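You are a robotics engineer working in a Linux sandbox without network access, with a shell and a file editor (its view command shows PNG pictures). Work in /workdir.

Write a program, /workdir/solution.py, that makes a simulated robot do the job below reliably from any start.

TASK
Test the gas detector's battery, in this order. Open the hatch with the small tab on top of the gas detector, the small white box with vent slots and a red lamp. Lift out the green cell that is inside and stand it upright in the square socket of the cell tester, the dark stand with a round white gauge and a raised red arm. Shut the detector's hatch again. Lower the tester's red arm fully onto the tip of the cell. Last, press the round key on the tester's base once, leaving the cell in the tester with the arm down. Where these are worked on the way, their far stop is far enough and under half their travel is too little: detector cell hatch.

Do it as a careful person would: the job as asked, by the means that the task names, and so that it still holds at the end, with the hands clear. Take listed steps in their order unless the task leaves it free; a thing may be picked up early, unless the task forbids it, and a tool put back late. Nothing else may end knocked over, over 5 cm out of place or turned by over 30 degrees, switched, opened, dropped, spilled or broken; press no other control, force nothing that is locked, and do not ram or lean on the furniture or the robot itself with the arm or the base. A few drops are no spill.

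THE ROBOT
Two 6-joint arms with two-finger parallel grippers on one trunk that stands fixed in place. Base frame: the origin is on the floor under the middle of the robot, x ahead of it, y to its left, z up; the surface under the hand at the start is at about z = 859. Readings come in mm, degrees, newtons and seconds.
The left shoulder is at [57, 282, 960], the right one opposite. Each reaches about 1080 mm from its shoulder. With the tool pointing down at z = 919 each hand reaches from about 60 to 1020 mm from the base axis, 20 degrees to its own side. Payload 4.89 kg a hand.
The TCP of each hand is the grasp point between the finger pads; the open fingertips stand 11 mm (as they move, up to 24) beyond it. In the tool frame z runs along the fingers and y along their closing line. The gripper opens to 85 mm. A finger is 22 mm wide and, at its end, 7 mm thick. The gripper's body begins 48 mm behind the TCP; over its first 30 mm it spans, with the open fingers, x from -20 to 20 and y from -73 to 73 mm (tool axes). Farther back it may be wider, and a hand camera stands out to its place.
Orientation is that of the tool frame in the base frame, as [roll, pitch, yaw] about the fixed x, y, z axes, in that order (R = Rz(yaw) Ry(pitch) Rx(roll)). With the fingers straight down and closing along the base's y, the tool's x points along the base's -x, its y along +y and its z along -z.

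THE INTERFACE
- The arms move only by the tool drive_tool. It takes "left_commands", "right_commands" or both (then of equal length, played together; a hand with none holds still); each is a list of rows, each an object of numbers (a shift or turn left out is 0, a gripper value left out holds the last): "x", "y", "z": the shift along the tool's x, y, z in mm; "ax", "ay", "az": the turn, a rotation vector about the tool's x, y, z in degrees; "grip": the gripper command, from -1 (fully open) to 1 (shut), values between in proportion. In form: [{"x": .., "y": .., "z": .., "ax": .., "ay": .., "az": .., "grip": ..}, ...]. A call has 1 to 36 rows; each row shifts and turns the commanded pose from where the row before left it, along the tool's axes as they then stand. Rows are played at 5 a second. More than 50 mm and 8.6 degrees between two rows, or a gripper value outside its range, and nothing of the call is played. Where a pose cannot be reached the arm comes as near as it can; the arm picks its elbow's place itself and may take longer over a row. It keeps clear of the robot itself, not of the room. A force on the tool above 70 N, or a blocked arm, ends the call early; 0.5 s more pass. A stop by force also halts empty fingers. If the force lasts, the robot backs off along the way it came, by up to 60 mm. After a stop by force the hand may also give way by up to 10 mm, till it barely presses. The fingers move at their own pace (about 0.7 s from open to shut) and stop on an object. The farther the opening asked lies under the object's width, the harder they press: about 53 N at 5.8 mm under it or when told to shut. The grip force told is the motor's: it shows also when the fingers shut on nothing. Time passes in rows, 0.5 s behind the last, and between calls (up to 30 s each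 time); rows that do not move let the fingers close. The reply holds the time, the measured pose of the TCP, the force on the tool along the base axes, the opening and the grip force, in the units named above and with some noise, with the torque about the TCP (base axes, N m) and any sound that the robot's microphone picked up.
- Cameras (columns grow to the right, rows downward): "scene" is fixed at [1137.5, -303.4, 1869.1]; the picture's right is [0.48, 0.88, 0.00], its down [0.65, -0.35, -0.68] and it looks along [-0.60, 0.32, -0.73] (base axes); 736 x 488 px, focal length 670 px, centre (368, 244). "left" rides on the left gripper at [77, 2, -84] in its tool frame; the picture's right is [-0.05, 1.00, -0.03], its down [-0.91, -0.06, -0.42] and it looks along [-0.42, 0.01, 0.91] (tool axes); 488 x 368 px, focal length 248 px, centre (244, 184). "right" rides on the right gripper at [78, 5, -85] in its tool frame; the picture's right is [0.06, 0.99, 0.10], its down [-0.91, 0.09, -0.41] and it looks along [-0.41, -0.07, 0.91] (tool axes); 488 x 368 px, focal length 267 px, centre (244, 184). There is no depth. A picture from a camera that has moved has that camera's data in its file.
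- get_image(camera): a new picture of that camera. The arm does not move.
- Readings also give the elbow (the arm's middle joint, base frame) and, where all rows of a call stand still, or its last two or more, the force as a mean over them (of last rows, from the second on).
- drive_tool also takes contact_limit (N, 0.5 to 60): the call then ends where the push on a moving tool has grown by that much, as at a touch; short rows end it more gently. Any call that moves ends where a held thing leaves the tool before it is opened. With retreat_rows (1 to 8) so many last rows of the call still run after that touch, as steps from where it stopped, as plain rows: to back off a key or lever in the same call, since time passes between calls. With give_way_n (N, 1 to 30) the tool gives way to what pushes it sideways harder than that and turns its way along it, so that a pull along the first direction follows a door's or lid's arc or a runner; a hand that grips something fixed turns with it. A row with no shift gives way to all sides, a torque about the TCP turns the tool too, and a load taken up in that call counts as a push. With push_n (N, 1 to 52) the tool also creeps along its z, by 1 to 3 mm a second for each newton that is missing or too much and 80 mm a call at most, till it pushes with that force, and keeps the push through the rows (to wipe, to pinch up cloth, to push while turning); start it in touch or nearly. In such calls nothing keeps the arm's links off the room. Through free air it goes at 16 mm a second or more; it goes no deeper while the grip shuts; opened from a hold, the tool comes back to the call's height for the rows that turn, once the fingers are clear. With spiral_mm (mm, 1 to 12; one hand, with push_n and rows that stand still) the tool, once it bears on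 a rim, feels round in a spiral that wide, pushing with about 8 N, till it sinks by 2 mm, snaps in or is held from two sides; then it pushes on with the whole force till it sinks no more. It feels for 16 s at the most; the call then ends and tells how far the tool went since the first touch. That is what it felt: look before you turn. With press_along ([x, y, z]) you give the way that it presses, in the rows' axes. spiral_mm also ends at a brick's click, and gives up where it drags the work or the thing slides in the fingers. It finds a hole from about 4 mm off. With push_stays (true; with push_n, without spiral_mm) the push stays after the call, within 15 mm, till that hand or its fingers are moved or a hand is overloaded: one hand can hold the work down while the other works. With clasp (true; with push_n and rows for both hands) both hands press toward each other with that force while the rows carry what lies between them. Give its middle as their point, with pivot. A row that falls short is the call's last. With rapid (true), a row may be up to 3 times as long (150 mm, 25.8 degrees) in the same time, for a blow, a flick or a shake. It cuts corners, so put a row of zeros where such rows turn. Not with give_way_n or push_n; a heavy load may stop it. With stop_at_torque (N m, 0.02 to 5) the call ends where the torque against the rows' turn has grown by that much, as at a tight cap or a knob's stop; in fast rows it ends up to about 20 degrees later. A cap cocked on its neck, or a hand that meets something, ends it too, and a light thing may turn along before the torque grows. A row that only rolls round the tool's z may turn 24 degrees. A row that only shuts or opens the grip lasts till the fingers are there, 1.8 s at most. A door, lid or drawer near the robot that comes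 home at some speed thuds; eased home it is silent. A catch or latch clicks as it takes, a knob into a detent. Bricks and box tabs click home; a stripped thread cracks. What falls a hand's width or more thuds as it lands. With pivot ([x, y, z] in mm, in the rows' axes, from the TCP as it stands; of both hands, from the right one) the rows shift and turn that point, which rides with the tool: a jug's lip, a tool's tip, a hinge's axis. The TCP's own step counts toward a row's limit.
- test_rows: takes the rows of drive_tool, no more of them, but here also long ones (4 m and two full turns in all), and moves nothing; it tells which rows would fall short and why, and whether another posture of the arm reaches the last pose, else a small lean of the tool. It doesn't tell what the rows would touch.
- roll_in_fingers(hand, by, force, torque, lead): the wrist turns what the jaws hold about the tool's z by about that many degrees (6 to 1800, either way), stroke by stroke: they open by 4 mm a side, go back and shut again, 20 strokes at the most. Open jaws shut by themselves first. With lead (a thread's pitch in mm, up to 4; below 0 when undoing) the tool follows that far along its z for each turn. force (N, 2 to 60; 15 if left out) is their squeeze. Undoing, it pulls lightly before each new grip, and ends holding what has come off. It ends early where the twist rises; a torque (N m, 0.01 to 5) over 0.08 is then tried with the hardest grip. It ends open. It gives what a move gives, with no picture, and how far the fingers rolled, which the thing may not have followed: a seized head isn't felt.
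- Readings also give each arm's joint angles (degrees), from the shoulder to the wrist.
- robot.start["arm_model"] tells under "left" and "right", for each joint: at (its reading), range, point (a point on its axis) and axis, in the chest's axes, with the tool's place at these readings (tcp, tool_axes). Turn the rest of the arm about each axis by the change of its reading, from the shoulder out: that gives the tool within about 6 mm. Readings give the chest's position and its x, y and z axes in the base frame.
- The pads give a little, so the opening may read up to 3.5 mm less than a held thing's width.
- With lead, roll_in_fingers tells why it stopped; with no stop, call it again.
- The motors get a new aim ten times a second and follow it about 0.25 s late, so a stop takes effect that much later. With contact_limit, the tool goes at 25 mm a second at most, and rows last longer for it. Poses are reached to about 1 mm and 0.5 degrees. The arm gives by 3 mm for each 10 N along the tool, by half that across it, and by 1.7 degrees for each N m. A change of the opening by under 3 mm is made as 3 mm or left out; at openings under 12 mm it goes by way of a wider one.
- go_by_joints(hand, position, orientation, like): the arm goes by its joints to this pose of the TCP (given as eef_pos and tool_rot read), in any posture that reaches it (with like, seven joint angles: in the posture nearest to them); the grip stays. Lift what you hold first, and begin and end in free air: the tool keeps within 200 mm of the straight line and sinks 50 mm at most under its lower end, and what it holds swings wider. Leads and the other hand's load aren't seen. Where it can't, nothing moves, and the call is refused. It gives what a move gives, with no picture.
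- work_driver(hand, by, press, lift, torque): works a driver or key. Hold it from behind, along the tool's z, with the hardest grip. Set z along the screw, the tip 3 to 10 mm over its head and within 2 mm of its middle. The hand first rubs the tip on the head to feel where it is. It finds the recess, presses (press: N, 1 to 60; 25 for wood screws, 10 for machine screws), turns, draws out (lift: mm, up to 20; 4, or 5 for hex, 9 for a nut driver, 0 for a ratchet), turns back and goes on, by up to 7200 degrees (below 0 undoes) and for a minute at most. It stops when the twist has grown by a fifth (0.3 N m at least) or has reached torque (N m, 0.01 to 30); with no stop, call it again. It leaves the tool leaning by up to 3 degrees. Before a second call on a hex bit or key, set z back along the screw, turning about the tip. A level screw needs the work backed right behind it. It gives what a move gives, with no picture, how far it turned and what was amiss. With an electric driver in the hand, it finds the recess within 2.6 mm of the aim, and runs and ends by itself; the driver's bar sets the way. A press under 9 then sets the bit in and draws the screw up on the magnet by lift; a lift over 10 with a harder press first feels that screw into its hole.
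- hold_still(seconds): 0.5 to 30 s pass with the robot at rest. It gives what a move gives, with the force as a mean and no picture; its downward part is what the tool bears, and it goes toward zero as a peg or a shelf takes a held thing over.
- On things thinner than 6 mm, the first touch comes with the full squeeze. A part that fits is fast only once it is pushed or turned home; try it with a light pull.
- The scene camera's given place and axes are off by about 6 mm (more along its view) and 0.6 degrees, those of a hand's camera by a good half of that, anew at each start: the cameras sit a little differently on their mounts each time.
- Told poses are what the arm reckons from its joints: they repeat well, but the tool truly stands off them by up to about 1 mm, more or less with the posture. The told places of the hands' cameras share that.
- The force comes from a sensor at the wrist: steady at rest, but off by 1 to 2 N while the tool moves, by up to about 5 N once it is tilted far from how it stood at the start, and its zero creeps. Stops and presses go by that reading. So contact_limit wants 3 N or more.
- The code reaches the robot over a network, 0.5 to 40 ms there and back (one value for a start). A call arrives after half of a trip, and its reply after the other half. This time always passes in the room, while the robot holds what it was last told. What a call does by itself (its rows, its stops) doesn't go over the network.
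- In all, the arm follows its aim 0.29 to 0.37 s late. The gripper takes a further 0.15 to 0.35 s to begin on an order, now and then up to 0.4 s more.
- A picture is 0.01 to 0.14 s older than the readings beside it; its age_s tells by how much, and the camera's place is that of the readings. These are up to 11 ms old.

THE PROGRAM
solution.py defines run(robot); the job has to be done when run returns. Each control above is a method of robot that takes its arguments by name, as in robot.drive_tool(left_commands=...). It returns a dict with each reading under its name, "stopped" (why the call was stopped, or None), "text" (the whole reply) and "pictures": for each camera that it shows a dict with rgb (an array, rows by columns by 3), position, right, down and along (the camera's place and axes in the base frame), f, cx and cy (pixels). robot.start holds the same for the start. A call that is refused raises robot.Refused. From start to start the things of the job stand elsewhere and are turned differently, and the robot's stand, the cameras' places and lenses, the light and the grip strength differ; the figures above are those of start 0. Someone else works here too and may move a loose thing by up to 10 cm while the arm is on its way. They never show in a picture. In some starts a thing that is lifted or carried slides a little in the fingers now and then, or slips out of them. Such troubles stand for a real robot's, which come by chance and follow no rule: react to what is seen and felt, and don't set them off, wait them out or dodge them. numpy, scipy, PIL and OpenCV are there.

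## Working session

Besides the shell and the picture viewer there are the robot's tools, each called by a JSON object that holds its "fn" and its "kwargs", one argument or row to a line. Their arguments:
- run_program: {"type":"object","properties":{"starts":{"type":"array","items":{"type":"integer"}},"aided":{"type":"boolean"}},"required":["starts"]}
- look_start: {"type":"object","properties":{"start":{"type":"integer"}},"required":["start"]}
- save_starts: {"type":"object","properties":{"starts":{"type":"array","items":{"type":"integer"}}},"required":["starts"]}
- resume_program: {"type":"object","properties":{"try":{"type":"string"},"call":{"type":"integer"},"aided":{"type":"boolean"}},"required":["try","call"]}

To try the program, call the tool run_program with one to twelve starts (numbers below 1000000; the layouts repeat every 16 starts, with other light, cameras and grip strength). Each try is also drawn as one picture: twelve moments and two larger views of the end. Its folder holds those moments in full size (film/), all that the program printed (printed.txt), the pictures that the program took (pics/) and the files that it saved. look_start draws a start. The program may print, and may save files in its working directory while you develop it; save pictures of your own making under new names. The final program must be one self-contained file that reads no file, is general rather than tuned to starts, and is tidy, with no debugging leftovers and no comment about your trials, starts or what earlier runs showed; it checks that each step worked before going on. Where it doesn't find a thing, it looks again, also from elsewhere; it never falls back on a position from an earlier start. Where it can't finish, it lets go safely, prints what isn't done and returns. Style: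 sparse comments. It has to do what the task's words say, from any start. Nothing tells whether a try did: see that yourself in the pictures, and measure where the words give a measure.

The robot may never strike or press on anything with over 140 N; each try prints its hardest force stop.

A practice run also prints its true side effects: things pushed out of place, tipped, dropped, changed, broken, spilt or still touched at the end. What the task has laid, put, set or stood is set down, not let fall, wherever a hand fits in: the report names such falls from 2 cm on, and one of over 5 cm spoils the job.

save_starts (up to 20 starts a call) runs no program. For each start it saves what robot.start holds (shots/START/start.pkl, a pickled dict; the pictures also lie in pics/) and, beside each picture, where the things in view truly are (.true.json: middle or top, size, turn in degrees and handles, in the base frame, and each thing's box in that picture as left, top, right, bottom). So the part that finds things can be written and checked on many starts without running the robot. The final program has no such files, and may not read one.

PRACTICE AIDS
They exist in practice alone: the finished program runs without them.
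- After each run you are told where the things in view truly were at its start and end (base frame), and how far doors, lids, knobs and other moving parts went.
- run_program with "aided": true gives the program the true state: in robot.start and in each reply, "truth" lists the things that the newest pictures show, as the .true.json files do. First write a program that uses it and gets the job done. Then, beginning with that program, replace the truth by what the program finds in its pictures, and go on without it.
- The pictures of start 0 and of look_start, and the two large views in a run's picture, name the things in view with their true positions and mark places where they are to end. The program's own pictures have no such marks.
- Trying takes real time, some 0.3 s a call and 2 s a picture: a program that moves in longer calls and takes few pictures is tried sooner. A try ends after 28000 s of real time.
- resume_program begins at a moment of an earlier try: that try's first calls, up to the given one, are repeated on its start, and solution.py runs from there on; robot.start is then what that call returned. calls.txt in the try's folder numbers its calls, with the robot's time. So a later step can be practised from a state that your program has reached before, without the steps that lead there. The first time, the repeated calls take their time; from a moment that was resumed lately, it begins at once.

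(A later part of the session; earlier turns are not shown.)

{"fn": "run_program", "kwargs": {
  "starts": [206,207,208,209,210,211,212,213,214,215,216,217]
}}

```text
start 206: the program ran to its end; ended at 260 s after 200 calls; force stops 0; side effects: none; picture: runs/031_start206/film.png
truly, at the start (base frame, mm): detector cell hatch middle [481.0, 104.0, 955.0], turned to -0.0 degrees (shut 0.0, open 130.0); tester bay top [481.0, -74.0, 892.0], turned -79.0 degrees; tester contact arm middle [473.0, -32.0, 970.0], turned to 114.0 degrees (shut 0.0, open 120.0); cell test key middle [491.0, -124.0, 896.0], slid to -0.0 (shut 0.0, open 3.0); detector test key middle [506.0, 162.0, 968.0], slid to -0.0 (shut 0.0, open 3.0); gas detector middle [497.0, 141.0, 921.0], turned -113.0 degrees; cleaned stamp middle [621.0, 83.0, 913.0], turned -99.0 degrees; ink pad middle [722.0, 164.0, 884.0], turned -92.0 degrees; cell tester middle [511.0, -88.0, 927.0], turned -79.0 degrees; changeover card middle [634.0, -26.0, 878.0], turned -91.0 degrees
truly, at the end (base frame, mm): detector cell hatch middle [479.0, 101.0, 955.0], turned to -0.0 degrees (shut 0.0, open 130.0); rechargeable cell middle [480.0, -75.0, 918.0], turned 16.0 degrees; tester bay top [481.0, -74.0, 892.0], turned -79.0 degrees; tester contact arm middle [479.0, -68.0, 947.0], turned to -0.0 degrees (shut 0.0, open 120.0); cell test key middle [491.0, -124.0, 896.0], slid to -0.0 (shut 0.0, open 3.0); cell tester middle [510.0, -88.0, 927.0], turned -79.0 degrees; detector test key middle [503.0, 159.0, 968.0], slid to -0.0 (shut 0.0, open 3.0); changeover card middle [634.0, -26.0, 878.0], turned -91.0 degrees; gas detector middle [494.0, 138.0, 921.0], turned -113.0 degrees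; cleaned stamp middle [621.0, 83.0, 913.0], turned -99.0 degrees; ink pad middle [722.0, 164.0, 884.0], turned -92.0 degrees; door key card middle [572.0, -431.0, 878.0], turned -97.0 degrees
truly, parts that move: detector cell hatch turns from 0 (shut) to 130 (open) degrees: -0 at the start, -0 to 130 on the way, -0 at the end; tester contact arm turns from 0 (shut) to 120 (open) degrees: 114 at the start, -0 to 114 on the way, -0 at the end; cell test key slides from 0 (shut) to 3 (open) mm: -0 at the start, -0 to 3.1 on the way, -0 at the end; detector test key slides from 0 (shut) to 3 (open) mm: -0 at the start, -0 to -0 on the way, -0 at the end; charger contact bar turns from 0 (shut) to 110 (open) degrees: -0 at the start, -0 to -0 on the way, -0 at the end
The cell has been tested.

start 207: the program ran to its end; ended at 260 s after 206 calls; force stops 0; side effects: none; picture: runs/031_start207/film.png
truly, at the start (base frame, mm): detector cell hatch middle [436.0, 124.0, 944.0], turned to -0.0 degrees (shut 0.0, open 130.0); tester bay top [474.0, -30.0, 887.0], turned -79.0 degrees; tester contact arm middle [466.0, 7.0, 958.0], turned to 111.8 degrees (shut 0.0, open 120.0); cell test key middle [483.0, -76.0, 891.0], slid to -0.0 (shut 0.0, open 3.0); detector test key middle [451.0, 179.0, 956.0], slid to -0.0 (shut 0.0, open 3.0); door key card middle [579.0, -347.0, 875.0], turned -89.0 degrees; door key card middle [640.0, -346.0, 875.0], turned -85.0 degrees; door key card middle [701.0, -344.0, 875.0], turned -87.0 degrees; cell tester middle [500.0, -43.0, 919.0], turned -79.0 degrees; gas detector middle [446.0, 159.0, 913.0], turned -105.0 degrees; wrapped lavender soap middle [585.0, -444.0, 882.0], turned -87.0 degrees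; wrapped lavender soap middle [642.0, -442.0, 882.0], turned -85.0 degrees; cleaned stamp middle [562.0, 121.0, 906.0], turned -92.0 degrees; card write key middle [824.0, -344.0, 910.0], slid to -0.0 (shut 0.0, open 3.0); guest shower gel bottle middle [587.0, -502.0, 915.0], turned -88.0 degrees; guest shower gel bottle middle [635.0, -500.0, 915.0], turned -86.0 degrees
truly, at the end (base frame, mm): detector cell hatch middle [435.0, 121.0, 944.0], turned to -0.0 degrees (shut 0.0, open 130.0); rechargeable cell middle [473.0, -31.0, 911.0], turned 23.0 degrees; tester bay top [474.0, -30.0, 887.0], turned -79.0 degrees; tester contact arm middle [473.0, -25.0, 937.0], turned to -0.0 degrees (shut 0.0, open 120.0); cell test key middle [483.0, -76.0, 891.0], slid to -0.0 (shut 0.0, open 3.0); cell tester middle [501.0, -43.0, 919.0], turned -79.0 degrees; changeover card middle [586.0, 24.0, 874.0], turned -84.0 degrees; detector test key middle [451.0, 177.0, 956.0], slid to -0.0 (shut 0.0, open 3.0); gas detector middle [445.0, 157.0, 913.0], turned -105.0 degrees; cleaned stamp middle [562.0, 121.0, 906.0], turned -92.0 degrees; ink pad middle [642.0, 205.0, 879.0], turned -85.0 degrees; door key card middle [640.0, -346.0, 875.0], turned -85.0 degrees; charger contact bar middle [850.0, -103.0, 940.0], turned to -0.0 degrees (shut 0.0, open 110.0); door key card middle [701.0, -344.0, 875.0], turned -87.0 degrees
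truly, parts that move: detector cell hatch turns from 0 (shut) to 130 (open) degrees: -0 at the start, -0 to 130 on the way, -0 at the end; tester contact arm turns from 0 (shut) to 120 (open) degrees: 111.8 at the start, -0 to 111.9 on the way, -0 at the end; cell test key slides from 0 (shut) to 3 (open) mm: -0 at the start, -0 to 2.8 on the way, -0 at the end; detector test key slides from 0 (shut) to 3 (open) mm: -0 at the start, -0 to -0 on the way, -0 at the end; card write key slides from 0 (shut) to 3 (open) mm: -0 at the start, -0 to -0 on the way, -0 at the end; charger contact bar turns from 0 (shut) to 110 (open) degrees: -0 at the start, -0 to -0 on the way, -0 at the end
The cell has been tested.

start 208: the program ran to its end; ended at 246 s after 200 calls; force stops 0; side effects: none; picture: runs/031_start208/film.png
truly, at the start (base frame, mm): detector cell hatch middle [482.0, 86.0, 938.0], turned to -0.0 degrees (shut 0.0, open 130.0); tester bay top [588.0, -61.0, 874.0], turned -54.0 degrees; tester contact arm middle [562.0, -25.0, 953.0], turned to 116.3 degrees (shut 0.0, open 120.0); cell test key middle [620.0, -103.0, 877.0], slid to -0.0 (shut 0.0, open 3.0); detector test key middle [436.0, 130.0, 951.0], slid to -0.0 (shut 0.0, open 3.0); gas detector middle [453.0, 114.0, 903.0], turned -44.0 degrees; cleaned stamp middle [568.0, 147.0, 895.0], turned -51.0 degrees; ink pad middle [577.0, 282.0, 865.0], turned -44.0 degrees; cell tester middle [622.0, -61.0, 909.0], turned -54.0 degrees; changeover card middle [662.0, 80.0, 859.0], turned -43.0 degrees
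truly, at the end (base frame, mm): detector cell hatch middle [484.0, 84.0, 938.0], turned to -0.0 degrees (shut 0.0, open 130.0); rechargeable cell middle [588.0, -61.0, 900.0], turned 49.0 degrees; tester bay top [589.0, -61.0, 874.0], turned -54.0 degrees; tester contact arm middle [585.0, -56.0, 929.0], turned to -0.0 degrees (shut 0.0, open 120.0); cell test key middle [620.0, -103.0, 877.0], slid to -0.0 (shut 0.0, open 3.0); detector test key middle [438.0, 129.0, 951.0], slid to -0.0 (shut 0.0, open 3.0); cell tester middle [622.0, -61.0, 909.0], turned -54.0 degrees; gas detector middle [455.0, 113.0, 903.0], turned -44.0 degrees; ink pad middle [577.0, 282.0, 865.0], turned -44.0 degrees; cleaned stamp middle [568.0, 147.0, 895.0], turned -51.0 degrees; changeover card middle [662.0, 80.0, 859.0], turned -43.0 degrees; door key card middle [931.0, -249.0, 859.0], turned -49.0 degrees
truly, parts that move: detector cell hatch turns from 0 (shut) to 130 (open) degrees: -0 at the start, -0 to 130 on the way, -0 at the end; tester contact arm turns from 0 (shut) to 120 (open) degrees: 116.3 at the start, -0 to 116.3 on the way, -0 at the end; cell test key slides from 0 (shut) to 3 (open) mm: -0 at the start, -0 to 3.2 on the way, -0 at the end; detector test key slides from 0 (shut) to 3 (open) mm: -0 at the start, -0 to -0 on the way, -0 at the end
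The cell has been tested.

start 209: the program ran to its end; ended at 267 s after 207 calls; force stops 0; side effects: none; picture: runs/031_start209/film.png
truly, at the start (base frame, mm): detector cell hatch middle [471.0, 124.0, 957.0], turned to -0.0 degrees (shut 0.0, open 130.0); tester bay top [486.0, -28.0, 895.0], turned -108.0 degrees; tester contact arm middle [499.0, 15.0, 971.0], turned to 120.0 degrees (shut 0.0, open 120.0); cell test key middle [470.0, -77.0, 898.0], slid to -0.0 (shut 0.0, open 3.0); detector test key middle [452.0, 184.0, 971.0], slid to -0.0 (shut 0.0, open 3.0); gas detector middle [459.0, 163.0, 923.0], turned -72.0 degrees; cell tester middle [505.0, -55.0, 929.0], turned -108.0 degrees; cleaned stamp middle [589.0, 124.0, 915.0], turned -93.0 degrees; changeover card middle [614.0, 17.0, 880.0], turned -85.0 degrees
truly, at the end (base frame, mm): detector cell hatch middle [470.0, 121.0, 957.0], turned to -0.0 degrees (shut 0.0, open 130.0); rechargeable cell middle [485.0, -28.0, 921.0], turned -23.0 degrees; tester bay top [486.0, -28.0, 895.0], turned -108.0 degrees; tester contact arm middle [488.0, -22.0, 949.0], turned to -0.0 degrees (shut 0.0, open 120.0); cell test key middle [470.0, -77.0, 898.0], slid to -0.0 (shut 0.0, open 3.0); cell tester middle [505.0, -55.0, 929.0], turned -108.0 degrees; detector test key middle [451.0, 180.0, 971.0], slid to -0.0 (shut 0.0, open 3.0); changeover card middle [614.0, 17.0, 880.0], turned -85.0 degrees; gas detector middle [458.0, 159.0, 923.0], turned -72.0 degrees; cleaned stamp middle [589.0, 124.0, 915.0], turned -93.0 degrees; ink pad middle [684.0, 215.0, 886.0], turned -86.0 degrees; door key card middle [595.0, -391.0, 881.0], turned -91.0 degrees
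truly, parts that move: detector cell hatch turns from 0 (shut) to 130 (open) degrees: -0 at the start, -0 to 130 on the way, -0 at the end; tester contact arm turns from 0 (shut) to 120 (open) degrees: 120 at the start, -0 to 120 on the way, -0 at the end; cell test key slides from 0 (shut) to 3 (open) mm: -0 at the start, -0 to 3.1 on the way, -0 at the end; detector test key slides from 0 (shut) to 3 (open) mm: -0 at the start, -0 to -0 on the way, -0 at the end; charger contact bar turns from 0 (shut) to 110 (open) degrees: -0 at the start, -0 to -0 on the way, -0 at the end
The cell has been tested.

start 210: the program ran to its end; ended at 258 s after 208 calls; force stops 0; side effects: none; picture: runs/031_start210/film.png
truly, at the start (base frame, mm): detector cell hatch middle [434.0, 82.0, 911.0], turned to -0.0 degrees (shut 0.0, open 130.0); tester bay top [438.0, -97.0, 853.0], turned -73.0 degrees; tester contact arm middle [426.0, -57.0, 924.0], turned to 120.0 degrees (shut 0.0, open 120.0); cell test key middle [452.0, -143.0, 856.0], slid to -0.0 (shut 0.0, open 3.0); detector test key middle [450.0, 137.0, 923.0], slid to -0.0 (shut 0.0, open 3.0); cell tester middle [467.0, -107.0, 884.0], turned -73.0 degrees; ink pad middle [644.0, 146.0, 845.0], turned -87.0 degrees; gas detector middle [444.0, 117.0, 879.0], turned -106.0 degrees; cleaned stamp middle [553.0, 63.0, 872.0], turned -94.0 degrees; changeover card middle [575.0, -36.0, 840.0], turned -86.0 degrees; door key card middle [554.0, -413.0, 840.0], turned -91.0 degrees; door key card middle [616.0, -414.0, 840.0], turned -88.0 degrees; charger contact bar middle [858.0, -176.0, 906.0], turned to -0.0 degrees (shut 0.0, open 110.0); door key card middle [685.0, -415.0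, 840.0], turned -89.0 degrees
truly, at the end (base frame, mm): detector cell hatch middle [433.0, 79.0, 911.0], turned to -0.0 degrees (shut 0.0, open 130.0); rechargeable cell middle [439.0, -97.0, 877.0], turned 10.0 degrees; tester bay top [438.0, -97.0, 853.0], turned -73.0 degrees; tester contact arm middle [437.0, -91.0, 903.0], turned to -0.0 degrees (shut 0.0, open 120.0); cell test key middle [452.0, -143.0, 856.0], slid to -0.0 (shut 0.0, open 3.0); cell tester middle [467.0, -107.0, 884.0], turned -73.0 degrees; changeover card middle [575.0, -36.0, 840.0], turned -86.0 degrees; detector test key middle [448.0, 135.0, 923.0], slid to -0.0 (shut 0.0, open 3.0); cleaned stamp middle [553.0, 63.0, 872.0], turned -94.0 degrees; gas detector middle [443.0, 115.0, 879.0], turned -105.0 degrees; door key card middle [616.0, -414.0, 840.0], turned -88.0 degrees; ink pad middle [644.0, 146.0, 845.0], turned -87.0 degrees; door key card middle [685.0, -415.0, 840.0], turned -89.0 degrees
truly, parts that move: detector cell hatch turns from 0 (shut) to 130 (open) degrees: -0 at the start, -0 to 130 on the way, -0 at the end; tester contact arm turns from 0 (shut) to 120 (open) degrees: 120 at the start, 0 to 120 on the way, -0 at the end; cell test key slides from 0 (shut) to 3 (open) mm: -0 at the start, -0 to 2.9 on the way, -0 at the end; detector test key slides from 0 (shut) to 3 (open) mm: -0 at the start, -0 to -0 on the way, -0 at the end; charger contact bar turns from 0 (shut) to 110 (open) degrees: -0 at the start, -0 to -0 on the way, -0 at the end
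The cell has been tested.

start 211: the program ran to its end; ended at 257 s after 201 calls; force stops 0; side effects: none; picture: runs/031_start211/film.png
truly, at the start (base frame, mm): detector cell hatch middle [438.0, -17.0, 911.0], turned to -0.0 degrees (shut 0.0, open 130.0); tester bay top [430.0, -179.0, 847.0], turned -78.0 degrees; tester contact arm middle [421.0, -136.0, 926.0], turned to 116.5 degrees (shut 0.0, open 120.0); cell test key middle [441.0, -230.0, 851.0], slid to -0.0 (shut 0.0, open 3.0); detector test key middle [439.0, 47.0, 924.0], slid to -0.0 (shut 0.0, open 3.0); gas detector middle [439.0, 24.0, 876.0], turned -90.0 degrees; cleaned stamp middle [562.0, -27.0, 868.0], turned -99.0 degrees; door key card middle [514.0, -547.0, 833.0], turned -97.0 degrees; cell tester middle [461.0, -193.0, 882.0], turned -78.0 degrees; door key card middle [582.0, -554.0, 833.0], turned -93.0 degrees; ink pad middle [668.0, 55.0, 838.0], turned -92.0 degrees; door key card middle [655.0, -561.0, 833.0], turned -95.0 degrees; wrapped lavender soap middle [506.0, -654.0, 841.0], turned -94.0 degrees; changeover card middle [576.0, -137.0, 833.0], turned -91.0 degrees; wrapped lavender soap middle [572.0, -660.0, 841.0], turned -93.0 degrees; guest shower gel bottle middle [499.0, -718.0, 876.0], turned -95.0 degrees
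truly, at the end (base frame, mm): detector cell hatch middle [439.0, -20.0, 911.0], turned to -0.0 degrees (shut 0.0, open 130.0); rechargeable cell middle [430.0, -179.0, 874.0], turned 24.0 degrees; tester bay top [430.0, -179.0, 847.0], turned -78.0 degrees; tester contact arm middle [429.0, -173.0, 903.0], turned to -0.0 degrees (shut 0.0, open 120.0); cell test key middle [441.0, -230.0, 851.0], slid to -0.0 (shut 0.0, open 3.0); cell tester middle [461.0, -193.0, 882.0], turned -78.0 degrees; detector test key middle [438.0, 44.0, 924.0], slid to -0.0 (shut 0.0, open 3.0); changeover card middle [576.0, -137.0, 833.0], turned -91.0 degrees; gas detector middle [438.0, 21.0, 876.0], turned -90.0 degrees; cleaned stamp middle [562.0, -27.0, 868.0], turned -99.0 degrees; ink pad middle [668.0, 55.0, 838.0], turned -92.0 degrees
truly, parts that move: detector cell hatch turns from 0 (shut) to 130 (open) degrees: -0 at the start, -0 to 130 on the way, -0 at the end; tester contact arm turns from 0 (shut) to 120 (open) degrees: 116.5 at the start, -0 to 116.5 on the way, -0 at the end; cell test key slides from 0 (shut) to 3 (open) mm: -0 at the start, -0 to 3.1 on the way, -0 at the end; detector test key slides from 0 (shut) to 3 (open) mm: -0 at the start, -0 to -0 on the way, -0 at the end; charger contact bar turns from 0 (shut) to 110 (open) degrees: -0 at the start, -0 to -0 on the way, -0 at the end
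The cell has been tested.

start 212: the program ran to its end; ended at 250 s after 199 calls; force stops 0; side effects: none; picture: runs/031_start212/film.png
truly, at the start (base frame, mm): detector cell hatch middle [427.0, 141.0, 978.0], turned to -0.0 degrees (shut 0.0, open 130.0); tester bay top [446.0, -27.0, 914.0], turned -70.0 degrees; tester contact arm middle [430.0, 16.0, 992.0], turned to 120.0 degrees (shut 0.0, open 120.0); cell test key middle [464.0, -76.0, 918.0], slid to -0.0 (shut 0.0, open 3.0); cell tester middle [478.0, -37.0, 949.0], turned -70.0 degrees; detector test key middle [438.0, 204.0, 991.0], slid to -0.0 (shut 0.0, open 3.0); gas detector middle [434.0, 181.0, 943.0], turned -100.0 degrees; changeover card middle [582.0, 40.0, 900.0], turned -84.0 degrees; cleaned stamp middle [554.0, 148.0, 935.0], turned -92.0 degrees; door key card middle [574.0, -374.0, 900.0], turned -89.0 degrees; door key card middle [642.0, -372.0, 900.0], turned -85.0 degrees; ink pad middle [644.0, 242.0, 906.0], turned -85.0 degrees
truly, at the end (base frame, mm): detector cell hatch middle [426.0, 138.0, 978.0], turned to -0.0 degrees (shut 0.0, open 130.0); rechargeable cell middle [446.0, -28.0, 941.0], turned 32.0 degrees; tester bay top [446.0, -27.0, 914.0], turned -70.0 degrees; tester contact arm middle [444.0, -21.0, 970.0], turned to -0.0 degrees (shut 0.0, open 120.0); cell test key middle [464.0, -76.0, 918.0], slid to -0.0 (shut 0.0, open 3.0); cell tester middle [478.0, -37.0, 949.0], turned -70.0 degrees; detector test key middle [437.0, 200.0, 991.0], slid to -0.0 (shut 0.0, open 3.0); gas detector middle [433.0, 178.0, 943.0], turned -100.0 degrees; changeover card middle [582.0, 40.0, 900.0], turned -84.0 degrees; cleaned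 stamp middle [554.0, 148.0, 935.0], turned -92.0 degrees; ink pad middle [644.0, 242.0, 906.0], turned -85.0 degrees; shampoo drawer middle [480.0, 49.0, 740.0], slid to 0.0 (shut 0.0, open 390.0); door key card middle [574.0, -374.0, 900.0], turned -89.0 degrees
truly, parts that move: detector cell hatch turns from 0 (shut) to 130 (open) degrees: -0 at the start, -0 to 130 on the way, -0 at the end; tester contact arm turns from 0 (shut) to 120 (open) degrees: 120 at the start, -0 to 120 on the way, -0 at the end; cell test key slides from 0 (shut) to 3 (open) mm: -0 at the start, -0 to 3.1 on the way, -0 at the end; detector test key slides from 0 (shut) to 3 (open) mm: -0 at the start, -0 to -0 on the way, -0 at the end; shampoo drawer slides from 0 (shut) to 390 (open) mm: 0 at the start, 0 to 0 on the way, 0 at the end; charger contact bar turns from 0 (shut) to 110 (open) degrees: -0 at the start, -0 to -0 on the way, -0 at the end; shower gel drawer slides from 0 (shut) to 390 (open) mm: 0 at the start, 0 to 0 on the way, 0 at the end
The cell has been tested.

start 213: the program ran to its end; ended at 255 s after 204 calls; force stops 0; side effects: none; picture: runs/031_start213/film.png
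truly, at the start (base frame, mm): detector cell hatch middle [454.0, 77.0, 905.0], turned to -0.0 degrees (shut 0.0, open 130.0); tester bay top [458.0, -69.0, 847.0], turned -84.0 degrees; tester contact arm middle [453.0, -27.0, 919.0], turned to 120.0 degrees (shut 0.0, open 120.0); cell test key middle [463.0, -117.0, 850.0], slid to -0.0 (shut 0.0, open 3.0); ink pad middle [639.0, 165.0, 839.0], turned -85.0 degrees; detector test key middle [457.0, 135.0, 918.0], slid to -0.0 (shut 0.0, open 3.0); cell tester middle [484.0, -85.0, 879.0], turned -84.0 degrees; cleaned stamp middle [553.0, 78.0, 866.0], turned -92.0 degrees; gas detector middle [456.0, 114.0, 874.0], turned -94.0 degrees; door key card middle [569.0, -406.0, 834.0], turned -89.0 degrees; changeover card middle [578.0, -22.0, 833.0], turned -84.0 degrees; door key card middle [632.0, -404.0, 834.0], turned -86.0 degrees; door key card middle [699.0, -403.0, 834.0], turned -88.0 degrees; wrapped lavender soap middle [574.0, -505.0, 841.0], turned -87.0 degrees; wrapped lavender soap middle [634.0, -503.0, 841.0], turned -86.0 degrees; charger contact bar middle [860.0, -155.0, 901.0], turned to -0.0 degrees (shut 0.0, open 110.0)
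truly, at the end (base frame, mm): detector cell hatch middle [453.0, 75.0, 905.0], turned to -0.0 degrees (shut 0.0, open 130.0); rechargeable cell middle [457.0, -69.0, 871.0], turned 19.0 degrees; tester bay top [458.0, -69.0, 847.0], turned -84.0 degrees; tester contact arm middle [457.0, -63.0, 898.0], turned to -0.0 degrees (shut 0.0, open 120.0); cell test key middle [463.0, -117.0, 850.0], slid to -0.0 (shut 0.0, open 3.0); cell tester middle [484.0, -85.0, 879.0], turned -84.0 degrees; detector test key middle [456.0, 134.0, 918.0], slid to -0.0 (shut 0.0, open 3.0); changeover card middle [578.0, -22.0, 833.0], turned -84.0 degrees; gas detector middle [455.0, 112.0, 874.0], turned -93.0 degrees; cleaned stamp middle [553.0, 78.0, 866.0], turned -92.0 degrees; ink pad middle [639.0, 165.0, 839.0], turned -85.0 degrees; door key card middle [569.0, -406.0, 834.0], turned -89.0 degrees; door key card middle [632.0, -404.0, 834.0], turned -86.0 degrees; charger contact bar middle [860.0, -155.0, 901.0], turned to -0.0 degrees (shut 0.0, open 110.0)
truly, parts that move: detector cell hatch turns from 0 (shut) to 130 (open) degrees: -0 at the start, -0 to 130 on the way, -0 at the end; tester contact arm turns from 0 (shut) to 120 (open) degrees: 120 at the start, -0 to 120 on the way, -0 at the end; cell test key slides from 0 (shut) to 3 (open) mm: -0 at the start, -0 to 2.9 on the way, -0 at the end; detector test key slides from 0 (shut) to 3 (open) mm: -0 at the start, -0 to -0 on the way, -0 at the end; charger contact bar turns from 0 (shut) to 110 (open) degrees: -0 at the start, -0 to -0 on the way, -0 at the end
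The cell has been tested.

start 214: the program ran to its end; ended at 248 s after 201 calls; force stops 0; side effects: none; picture: runs/031_start214/film.png
truly, at the start (base frame, mm): detector cell hatch middle [613.0, 94.0, 933.0], turned to -0.0 degrees (shut 0.0, open 130.0); tester bay top [623.0, -63.0, 870.0], turned -92.0 degrees; tester contact arm middle [624.0, -18.0, 947.0], turned to 120.0 degrees (shut 0.0, open 120.0); cell test key middle [621.0, -114.0, 874.0], slid to -0.0 (shut 0.0, open 3.0); detector test key middle [633.0, 153.0, 946.0], slid to -0.0 (shut 0.0, open 3.0); gas detector middle [626.0, 131.0, 899.0], turned -109.0 degrees; cell tester middle [648.0, -83.0, 905.0], turned -92.0 degrees; cleaned stamp middle [749.0, 71.0, 891.0], turned -98.0 degrees; changeover card middle [766.0, -38.0, 856.0], turned -90.0 degrees; door key card middle [717.0, -442.0, 857.0], turned -95.0 degrees; ink pad middle [847.0, 155.0, 862.0], turned -91.0 degrees
truly, at the end (base frame, mm): detector cell hatch middle [611.0, 91.0, 933.0], turned to -0.0 degrees (shut 0.0, open 130.0); rechargeable cell middle [622.0, -64.0, 896.0], turned 11.0 degrees; tester bay top [623.0, -63.0, 870.0], turned -92.0 degrees; tester contact arm middle [623.0, -57.0, 925.0], turned to -0.0 degrees (shut 0.0, open 120.0); cell test key middle [621.0, -114.0, 874.0], slid to -0.0 (shut 0.0, open 3.0); cell tester middle [648.0, -83.0, 905.0], turned -92.0 degrees; detector test key middle [632.0, 150.0, 946.0], slid to -0.0 (shut 0.0, open 3.0); gas detector middle [624.0, 129.0, 899.0], turned -109.0 degrees; changeover card middle [766.0, -38.0, 856.0], turned -90.0 degrees; cleaned stamp middle [749.0, 71.0, 891.0], turned -98.0 degrees; ink pad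 middle [847.0, 155.0, 862.0], turned -91.0 degrees
truly, parts that move: detector cell hatch turns from 0 (shut) to 130 (open) degrees: -0 at the start, -0 to 130 on the way, -0 at the end; tester contact arm turns from 0 (shut) to 120 (open) degrees: 120 at the start, -0 to 120 on the way, -0 at the end; cell test key slides from 0 (shut) to 3 (open) mm: -0 at the start, -0 to 3.1 on the way, -0 at the end; detector test key slides from 0 (shut) to 3 (open) mm: -0 at the start, -0 to -0 on the way, -0 at the end; charger contact bar turns from 0 (shut) to 110 (open) degrees: -0 at the start, -0 to -0 on the way, -0 at the end
The cell has been tested.

start 215: the program ran to its end; ended at 271 s after 246 calls; force stops 0; side effects: none; picture: runs/031_start215/film.png
truly, at the start (base frame, mm): detector cell hatch middle [779.0, 101.0, 1051.0], turned to -0.0 degrees (shut 0.0, open 130.0); tester bay top [756.0, -61.0, 988.0], turned -100.0 degrees; tester contact arm middle [764.0, -17.0, 1065.0], turned to 120.0 degrees (shut 0.0, open 120.0); cell test key middle [747.0, -113.0, 992.0], slid to -0.0 (shut 0.0, open 3.0)
truly, at the end (base frame, mm): detector cell hatch middle [777.0, 94.0, 1051.0], turned to -0.0 degrees (shut 0.0, open 130.0); rechargeable cell middle [757.0, -61.0, 1014.0], turned 2.0 degrees; tester bay top [756.0, -61.0, 988.0], turned -100.0 degrees; tester contact arm middle [757.0, -55.0, 1043.0], turned to -0.0 degrees (shut 0.0, open 120.0); cell test key middle [747.0, -113.0, 992.0], slid to -0.0 (shut 0.0, open 3.0); cell tester middle [779.0, -85.0, 1023.0], turned -100.0 degrees; detector test key middle [784.0, 157.0, 1065.0], slid to -0.0 (shut 0.0, open 3.0); gas detector middle [782.0, 134.0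, 1017.0], turned -96.0 degrees; changeover card middle [904.0, -35.0, 974.0], turned -91.0 degrees; cleaned stamp middle [890.0, 75.0, 1009.0], turned -99.0 degrees; shampoo drawer middle [802.0, -13.0, 802.0], slid to 0.0 (shut 0.0, open 399.0); ink pad middle [994.0, 157.0, 979.0], turned -92.0 degrees
truly, parts that move: detector cell hatch turns from 0 (shut) to 130 (open) degrees: -0 at the start, -0 to 130 on the way, -0 at the end; tester contact arm turns from 0 (shut) to 120 (open) degrees: 120 at the start, -0 to 120 on the way, -0 at the end; cell test key slides from 0 (shut) to 3 (open) mm: -0 at the start, -0 to 3.1 on the way, -0 at the end; detector test key slides from 0 (shut) to 3 (open) mm: -0 at the start, -0 to -0 on the way, -0 at the end; shampoo drawer slides from 0 (shut) to 399 (open) mm: 0 at the start, 0 to 0 on the way, 0 at the end; shower gel drawer slides from 0 (shut) to 399 (open) mm: 0 at the start, 0 to 0 on the way, 0 at the end
The cell has been tested.

start 216: the program ran to its end; ended at 264 s after 201 calls; force stops 0; side effects: none; picture: runs/031_start216/film.png
truly, at the start (base frame, mm): detector cell hatch middle [394.0, 16.0, 829.0], turned to -0.0 degrees (shut 0.0, open 130.0); tester bay top [425.0, -124.0, 772.0], turned -97.0 degrees; tester contact arm middle [430.0, -87.0, 844.0], turned to 112.4 degrees (shut 0.0, open 120.0); cell test key middle [419.0, -171.0, 775.0], slid to -0.0 (shut 0.0, open 3.0); cell tester middle [446.0, -145.0, 803.0], turned -97.0 degrees; ink pad middle [587.0, 105.0, 763.0], turned -85.0 degrees; detector test key middle [398.0, 73.0, 841.0], slid to -0.0 (shut 0.0, open 3.0); changeover card middle [530.0, -80.0, 758.0], turned -84.0 degrees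; cleaned stamp middle [505.0, 18.0, 790.0], turned -92.0 degrees; gas detector middle [396.0, 52.0, 798.0], turned -94.0 degrees; door key card middle [525.0, -459.0, 758.0], turned -89.0 degrees; charger contact bar middle [802.0, -209.0, 824.0], turned to -0.0 degrees (shut 0.0, open 110.0); door key card middle [586.0, -457.0, 758.0], turned -85.0 degrees; door key card middle [650.0, -455.0, 758.0], turned -87.0 degrees
truly, at the end (base frame, mm): detector cell hatch middle [394.0, 13.0, 829.0], turned to -0.0 degrees (shut 0.0, open 130.0); rechargeable cell middle [426.0, -125.0, 795.0], turned 5.0 degrees; tester bay top [425.0, -124.0, 772.0], turned -97.0 degrees; tester contact arm middle [426.0, -119.0, 822.0], turned to -0.0 degrees (shut 0.0, open 120.0); cell test key middle [419.0, -171.0, 775.0], slid to -0.0 (shut 0.0, open 3.0); cell tester middle [447.0, -145.0, 803.0], turned -97.0 degrees; detector test key middle [398.0, 71.0, 841.0], slid to -0.0 (shut 0.0, open 3.0); changeover card middle [530.0, -80.0, 758.0], turned -84.0 degrees; cleaned stamp middle [505.0, 18.0, 790.0], turned -92.0 degrees; gas detector middle [396.0, 50.0, 798.0], turned -94.0 degrees; ink pad middle [587.0, 105.0, 763.0], turned -85.0 degrees; cotton guest napkin middle [685.0, 678.0, 809.0], its own corners [[823.0, 518.0, 809.0], [804.0, 839.0, 811.0], [556.0, 832.0, 810.0], [575.0, 511.0, 810.0]], 100% lying open; door key card middle [525.0, -459.0, 758.0], turned -89.0 degrees; charger contact bar middle [802.0, -209.0, 824.0], turned to -0.0 degrees (shut 0.0, open 110.0); door key card middle [586.0, -457.0, 758.0], turned -85.0 degrees; cell charger middle [805.0, -209.0, 777.0], turned -86.0 degrees
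truly, parts that move: detector cell hatch turns from 0 (shut) to 130 (open) degrees: -0 at the start, -0 to 130 on the way, -0 at the end; tester contact arm turns from 0 (shut) to 120 (open) degrees: 112.4 at the start, -0 to 112.4 on the way, -0 at the end; cell test key slides from 0 (shut) to 3 (open) mm: -0 at the start, -0 to 2.8 on the way, -0 at the end; detector test key slides from 0 (shut) to 3 (open) mm: -0 at the start, -0 to -0 on the way, -0 at the end; charger contact bar turns from 0 (shut) to 110 (open) degrees: -0 at the start, -0 to -0 on the way, -0 at the end; soaps drawer slides from 0 (shut) to 356 (open) mm: 0 at the start, 0 to 0 on the way, 0 at the end
The cell has been tested.

start 217: the program ran to its end; ended at 261 s after 198 calls; force stops 0; side effects: none; picture: runs/031_start217/film.png
truly, at the start (base frame, mm): detector cell hatch middle [483.0, 42.0, 846.0], turned to -0.0 degrees (shut 0.0, open 130.0); tester bay top [494.0, -108.0, 789.0], turned -102.0 degrees; tester contact arm middle [502.0, -68.0, 859.0], turned to 120.0 degrees (shut 0.0, open 120.0); cell test key middle [484.0, -153.0, 793.0], slid to -0.0 (shut 0.0, open 3.0); detector test key middle [476.0, 98.0, 858.0], slid to -0.0 (shut 0.0, open 3.0); cell tester middle [513.0, -130.0, 821.0], turned -102.0 degrees; gas detector middle [478.0, 78.0, 816.0], turned -82.0 degrees; cleaned stamp middle [592.0, 31.0, 808.0], turned -96.0 degrees; door key card middle [578.0, -435.0, 777.0], turned -93.0 degrees; ink pad middle [682.0, 110.0, 782.0], turned -89.0 degrees; door key card middle [638.0, -438.0, 777.0], turned -89.0 degrees; changeover card middle [611.0, -66.0, 777.0], turned -88.0 degrees; door key card middle [705.0,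 -440.0, 777.0], turned -91.0 degrees; wrapped lavender soap middle [575.0, -531.0, 784.0], turned -91.0 degrees; wrapped lavender soap middle [635.0, -533.0, 784.0], turned -89.0 degrees; charger contact bar middle [879.0, -212.0, 842.0], turned to -0.0 degrees (shut 0.0, open 110.0)
truly, at the end (base frame, mm): detector cell hatch middle [483.0, 40.0, 846.0], turned to -0.0 degrees (shut 0.0, open 130.0); rechargeable cell middle [494.0, -108.0, 813.0], turned 0.0 degrees; tester bay top [493.0, -108.0, 789.0], turned -102.0 degrees; tester contact arm middle [495.0, -102.0, 839.0], turned to -0.0 degrees (shut 0.0, open 120.0); cell test key middle [483.0, -153.0, 793.0], slid to -0.0 (shut 0.0, open 3.0); cell tester middle [513.0, -130.0, 821.0], turned -102.0 degrees; detector test key middle [476.0, 96.0, 858.0], slid to -0.0 (shut 0.0, open 3.0); gas detector middle [478.0, 76.0, 816.0], turned -83.0 degrees; changeover card middle [611.0, -66.0, 777.0], turned -88.0 degrees; cleaned stamp middle [592.0, 31.0, 808.0], turned -96.0 degrees; ink pad middle [682.0, 110.0, 782.0], turned -89.0 degrees; door key card middle [578.0, -435.0, 777.0], turned -93.0 degrees; door key card middle [638.0, -438.0, 777.0], turned -89.0 degrees
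truly, parts that move: detector cell hatch turns from 0 (shut) to 130 (open) degrees: -0 at the start, -0 to 130 on the way, -0 at the end; tester contact arm turns from 0 (shut) to 120 (open) degrees: 120 at the start, -0 to 120 on the way, -0 at the end; cell test key slides from 0 (shut) to 3 (open) mm: -0 at the start, -0 to 2.8 on the way, -0 at the end; detector test key slides from 0 (shut) to 3 (open) mm: -0 at the start, -0 to -0 on the way, -0 at the end; charger contact bar turns from 0 (shut) to 110 (open) degrees: -0 at the start, -0 to -0 on the way, -0 at the end
The cell has been tested.
```

View /workdir/runs/031_start215/film.png

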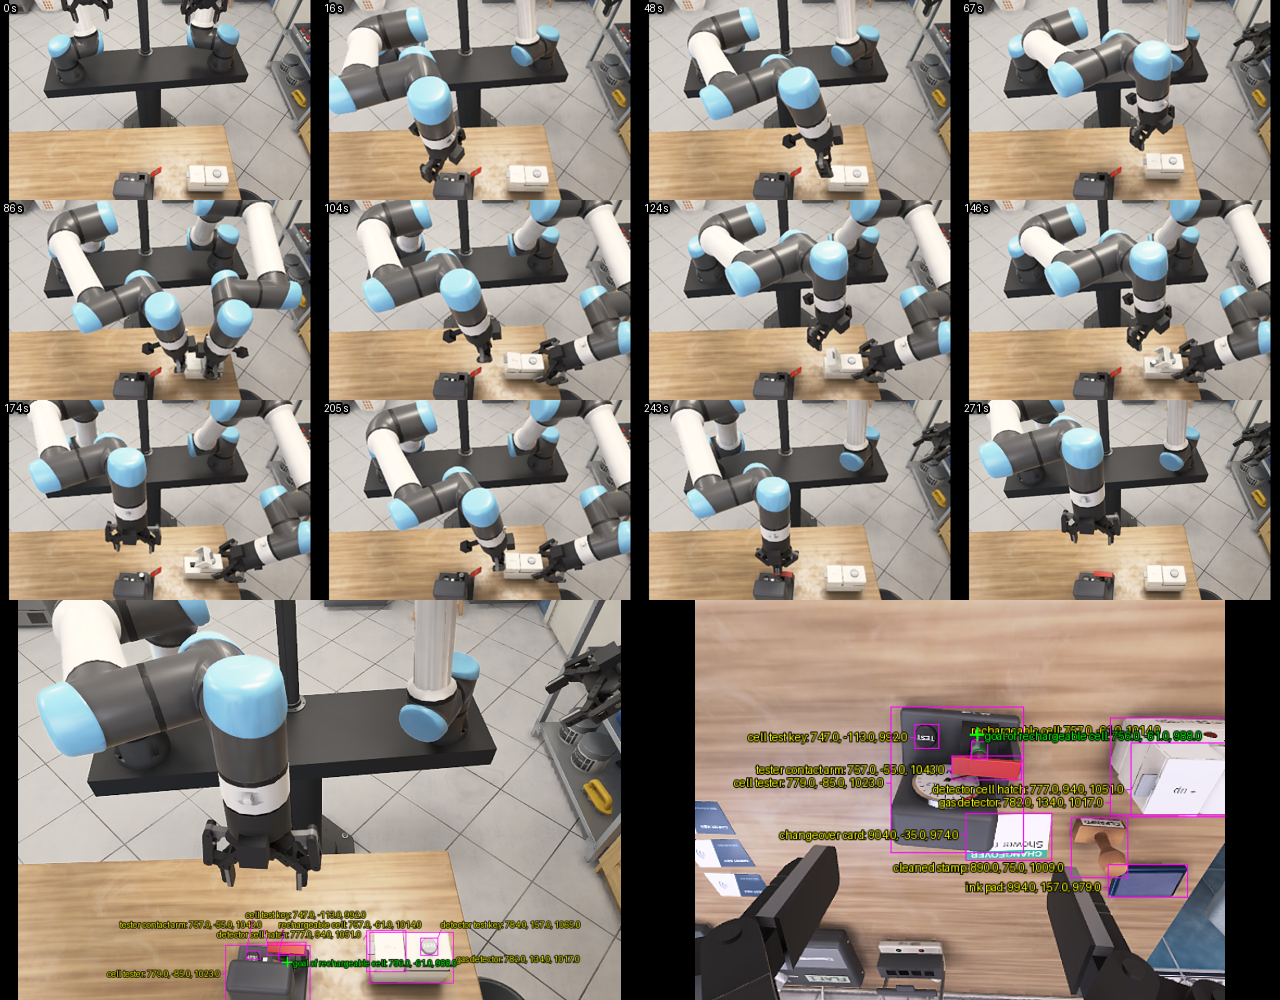

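```bash
cd /workdir && for r in runs/025_start20[0-2] runs/030_start204; do echo $r; grep -i "click\|thud" $r/log.txt | cut -c1-170; done; ls runs/031_start215; tail -14 runs/031_start215/calls.txt | cut -c1-200
```

```text
runs/025_start200
200.4 shut_hatch/press_hatch  R p[392.3, 0.6, 862.1] F[-1.4, -1.7, 11.1] w0.0 g81.3 | click  E[0.4 0.4 4.5]0.0
226.1 lower_arm/sweep_arm  R p[416.6, -130.9, 848.2] F[0.2, -0.4, 1.5] w0.0 g81.7 | click  E[-0.4 -0.1  0.6]0.2
240.3 press_key  R p[414.8, -172.2, 801.6] F[0.7, -0.6, 2.8] w0.0 g82.3 | click  E[-0.6 -0.2  0.6]0.2
runs/025_start201
193.3 shut_hatch/press_hatch {'contact_limit': 4} R p[483.3, 29.6, 882.2] F[-0.3, -0.2, 1.0] w0.0 g32.6 | click TOUCH E[0. 0. 0.]0.0
220.7 lower_arm/sweep_arm  R p[484.7, -113.3, 865.6] F[0.3, -0.7, 3.4] w0.0 g31.0 | click  E[-0.2  0.   2.2]0.3
234.7 press_key  R p[479.1, -154.9, 819.7] F[-0.3, 0.1, 4.0] w0.0 g31.1 | click  E[-0.7 -0.6  1.8]0.2
runs/025_start202
189.0 shut_hatch/press_hatch {'contact_limit': 4} R p[439.6, 62.2, 895.3] F[0.6, 0.2, 1.0] w0.0 g31.4 | click TOUCH E[0. 0. 0.]0.0
217.4 lower_arm/sweep_arm  R p[484.2, -89.9, 879.4] F[-2.9, -1.3, 16.7] w0.0 g29.5 | click  E[-0.3 -0.7  6.7]0.2
229.1 press_key  R p[500.3, -127.9, 834.0] F[0.8, 1.3, 2.7] w0.0 g29.2 | click  E[-0.1 -0.3  0.3]0.4
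runs/030_start204
142.1 move_cell/insert_cell  R p[422.7, -13.6, 1048.8] F[-0.6, -0.5, 0.3] w29.9 g0.0 | thud  E[ 0.3 -1.  -0.6]0.1
292.9 shut_hatch/press_hatch {'contact_limit': 4} R p[430.9, 64.5, 984.1] F[-0.1, -0.3, 0.4] w0.0 g64.9 | click TOUCH E[0. 0. 0.]0.0
322.3 lower_arm/sweep_arm  R p[421.2, -86.1, 967.7] F[-0.7, -1.8, 8.9] w0.0 g74.5 | click  E[0.1 0.6 3.7]0.5
336.2 press_key/press_key/push_key  R p[427.4, -128.0, 920.9] F[0.1, -0.5, 1.5] w0.0 g74.4 | click  E[-0.5  0.4  0.2]0.4
calls.txt
film
film.png
pics
printed.txt
solution.py
233 257.8 s drive_tool
234 258.6 s drive_tool
235 259.4 s drive_tool
236 260.2 s drive_tool
237 261.0 s drive_tool
238 262.6 s drive_tool
239 262.6 s test_rows
240 265.0 s drive_tool
241 265.0 s get_image
242 265.1 s test_rows
243 267.7 s drive_tool
244 267.7 s get_image
245 269.9 s drive_tool
246 270.9 s drive_tool
```

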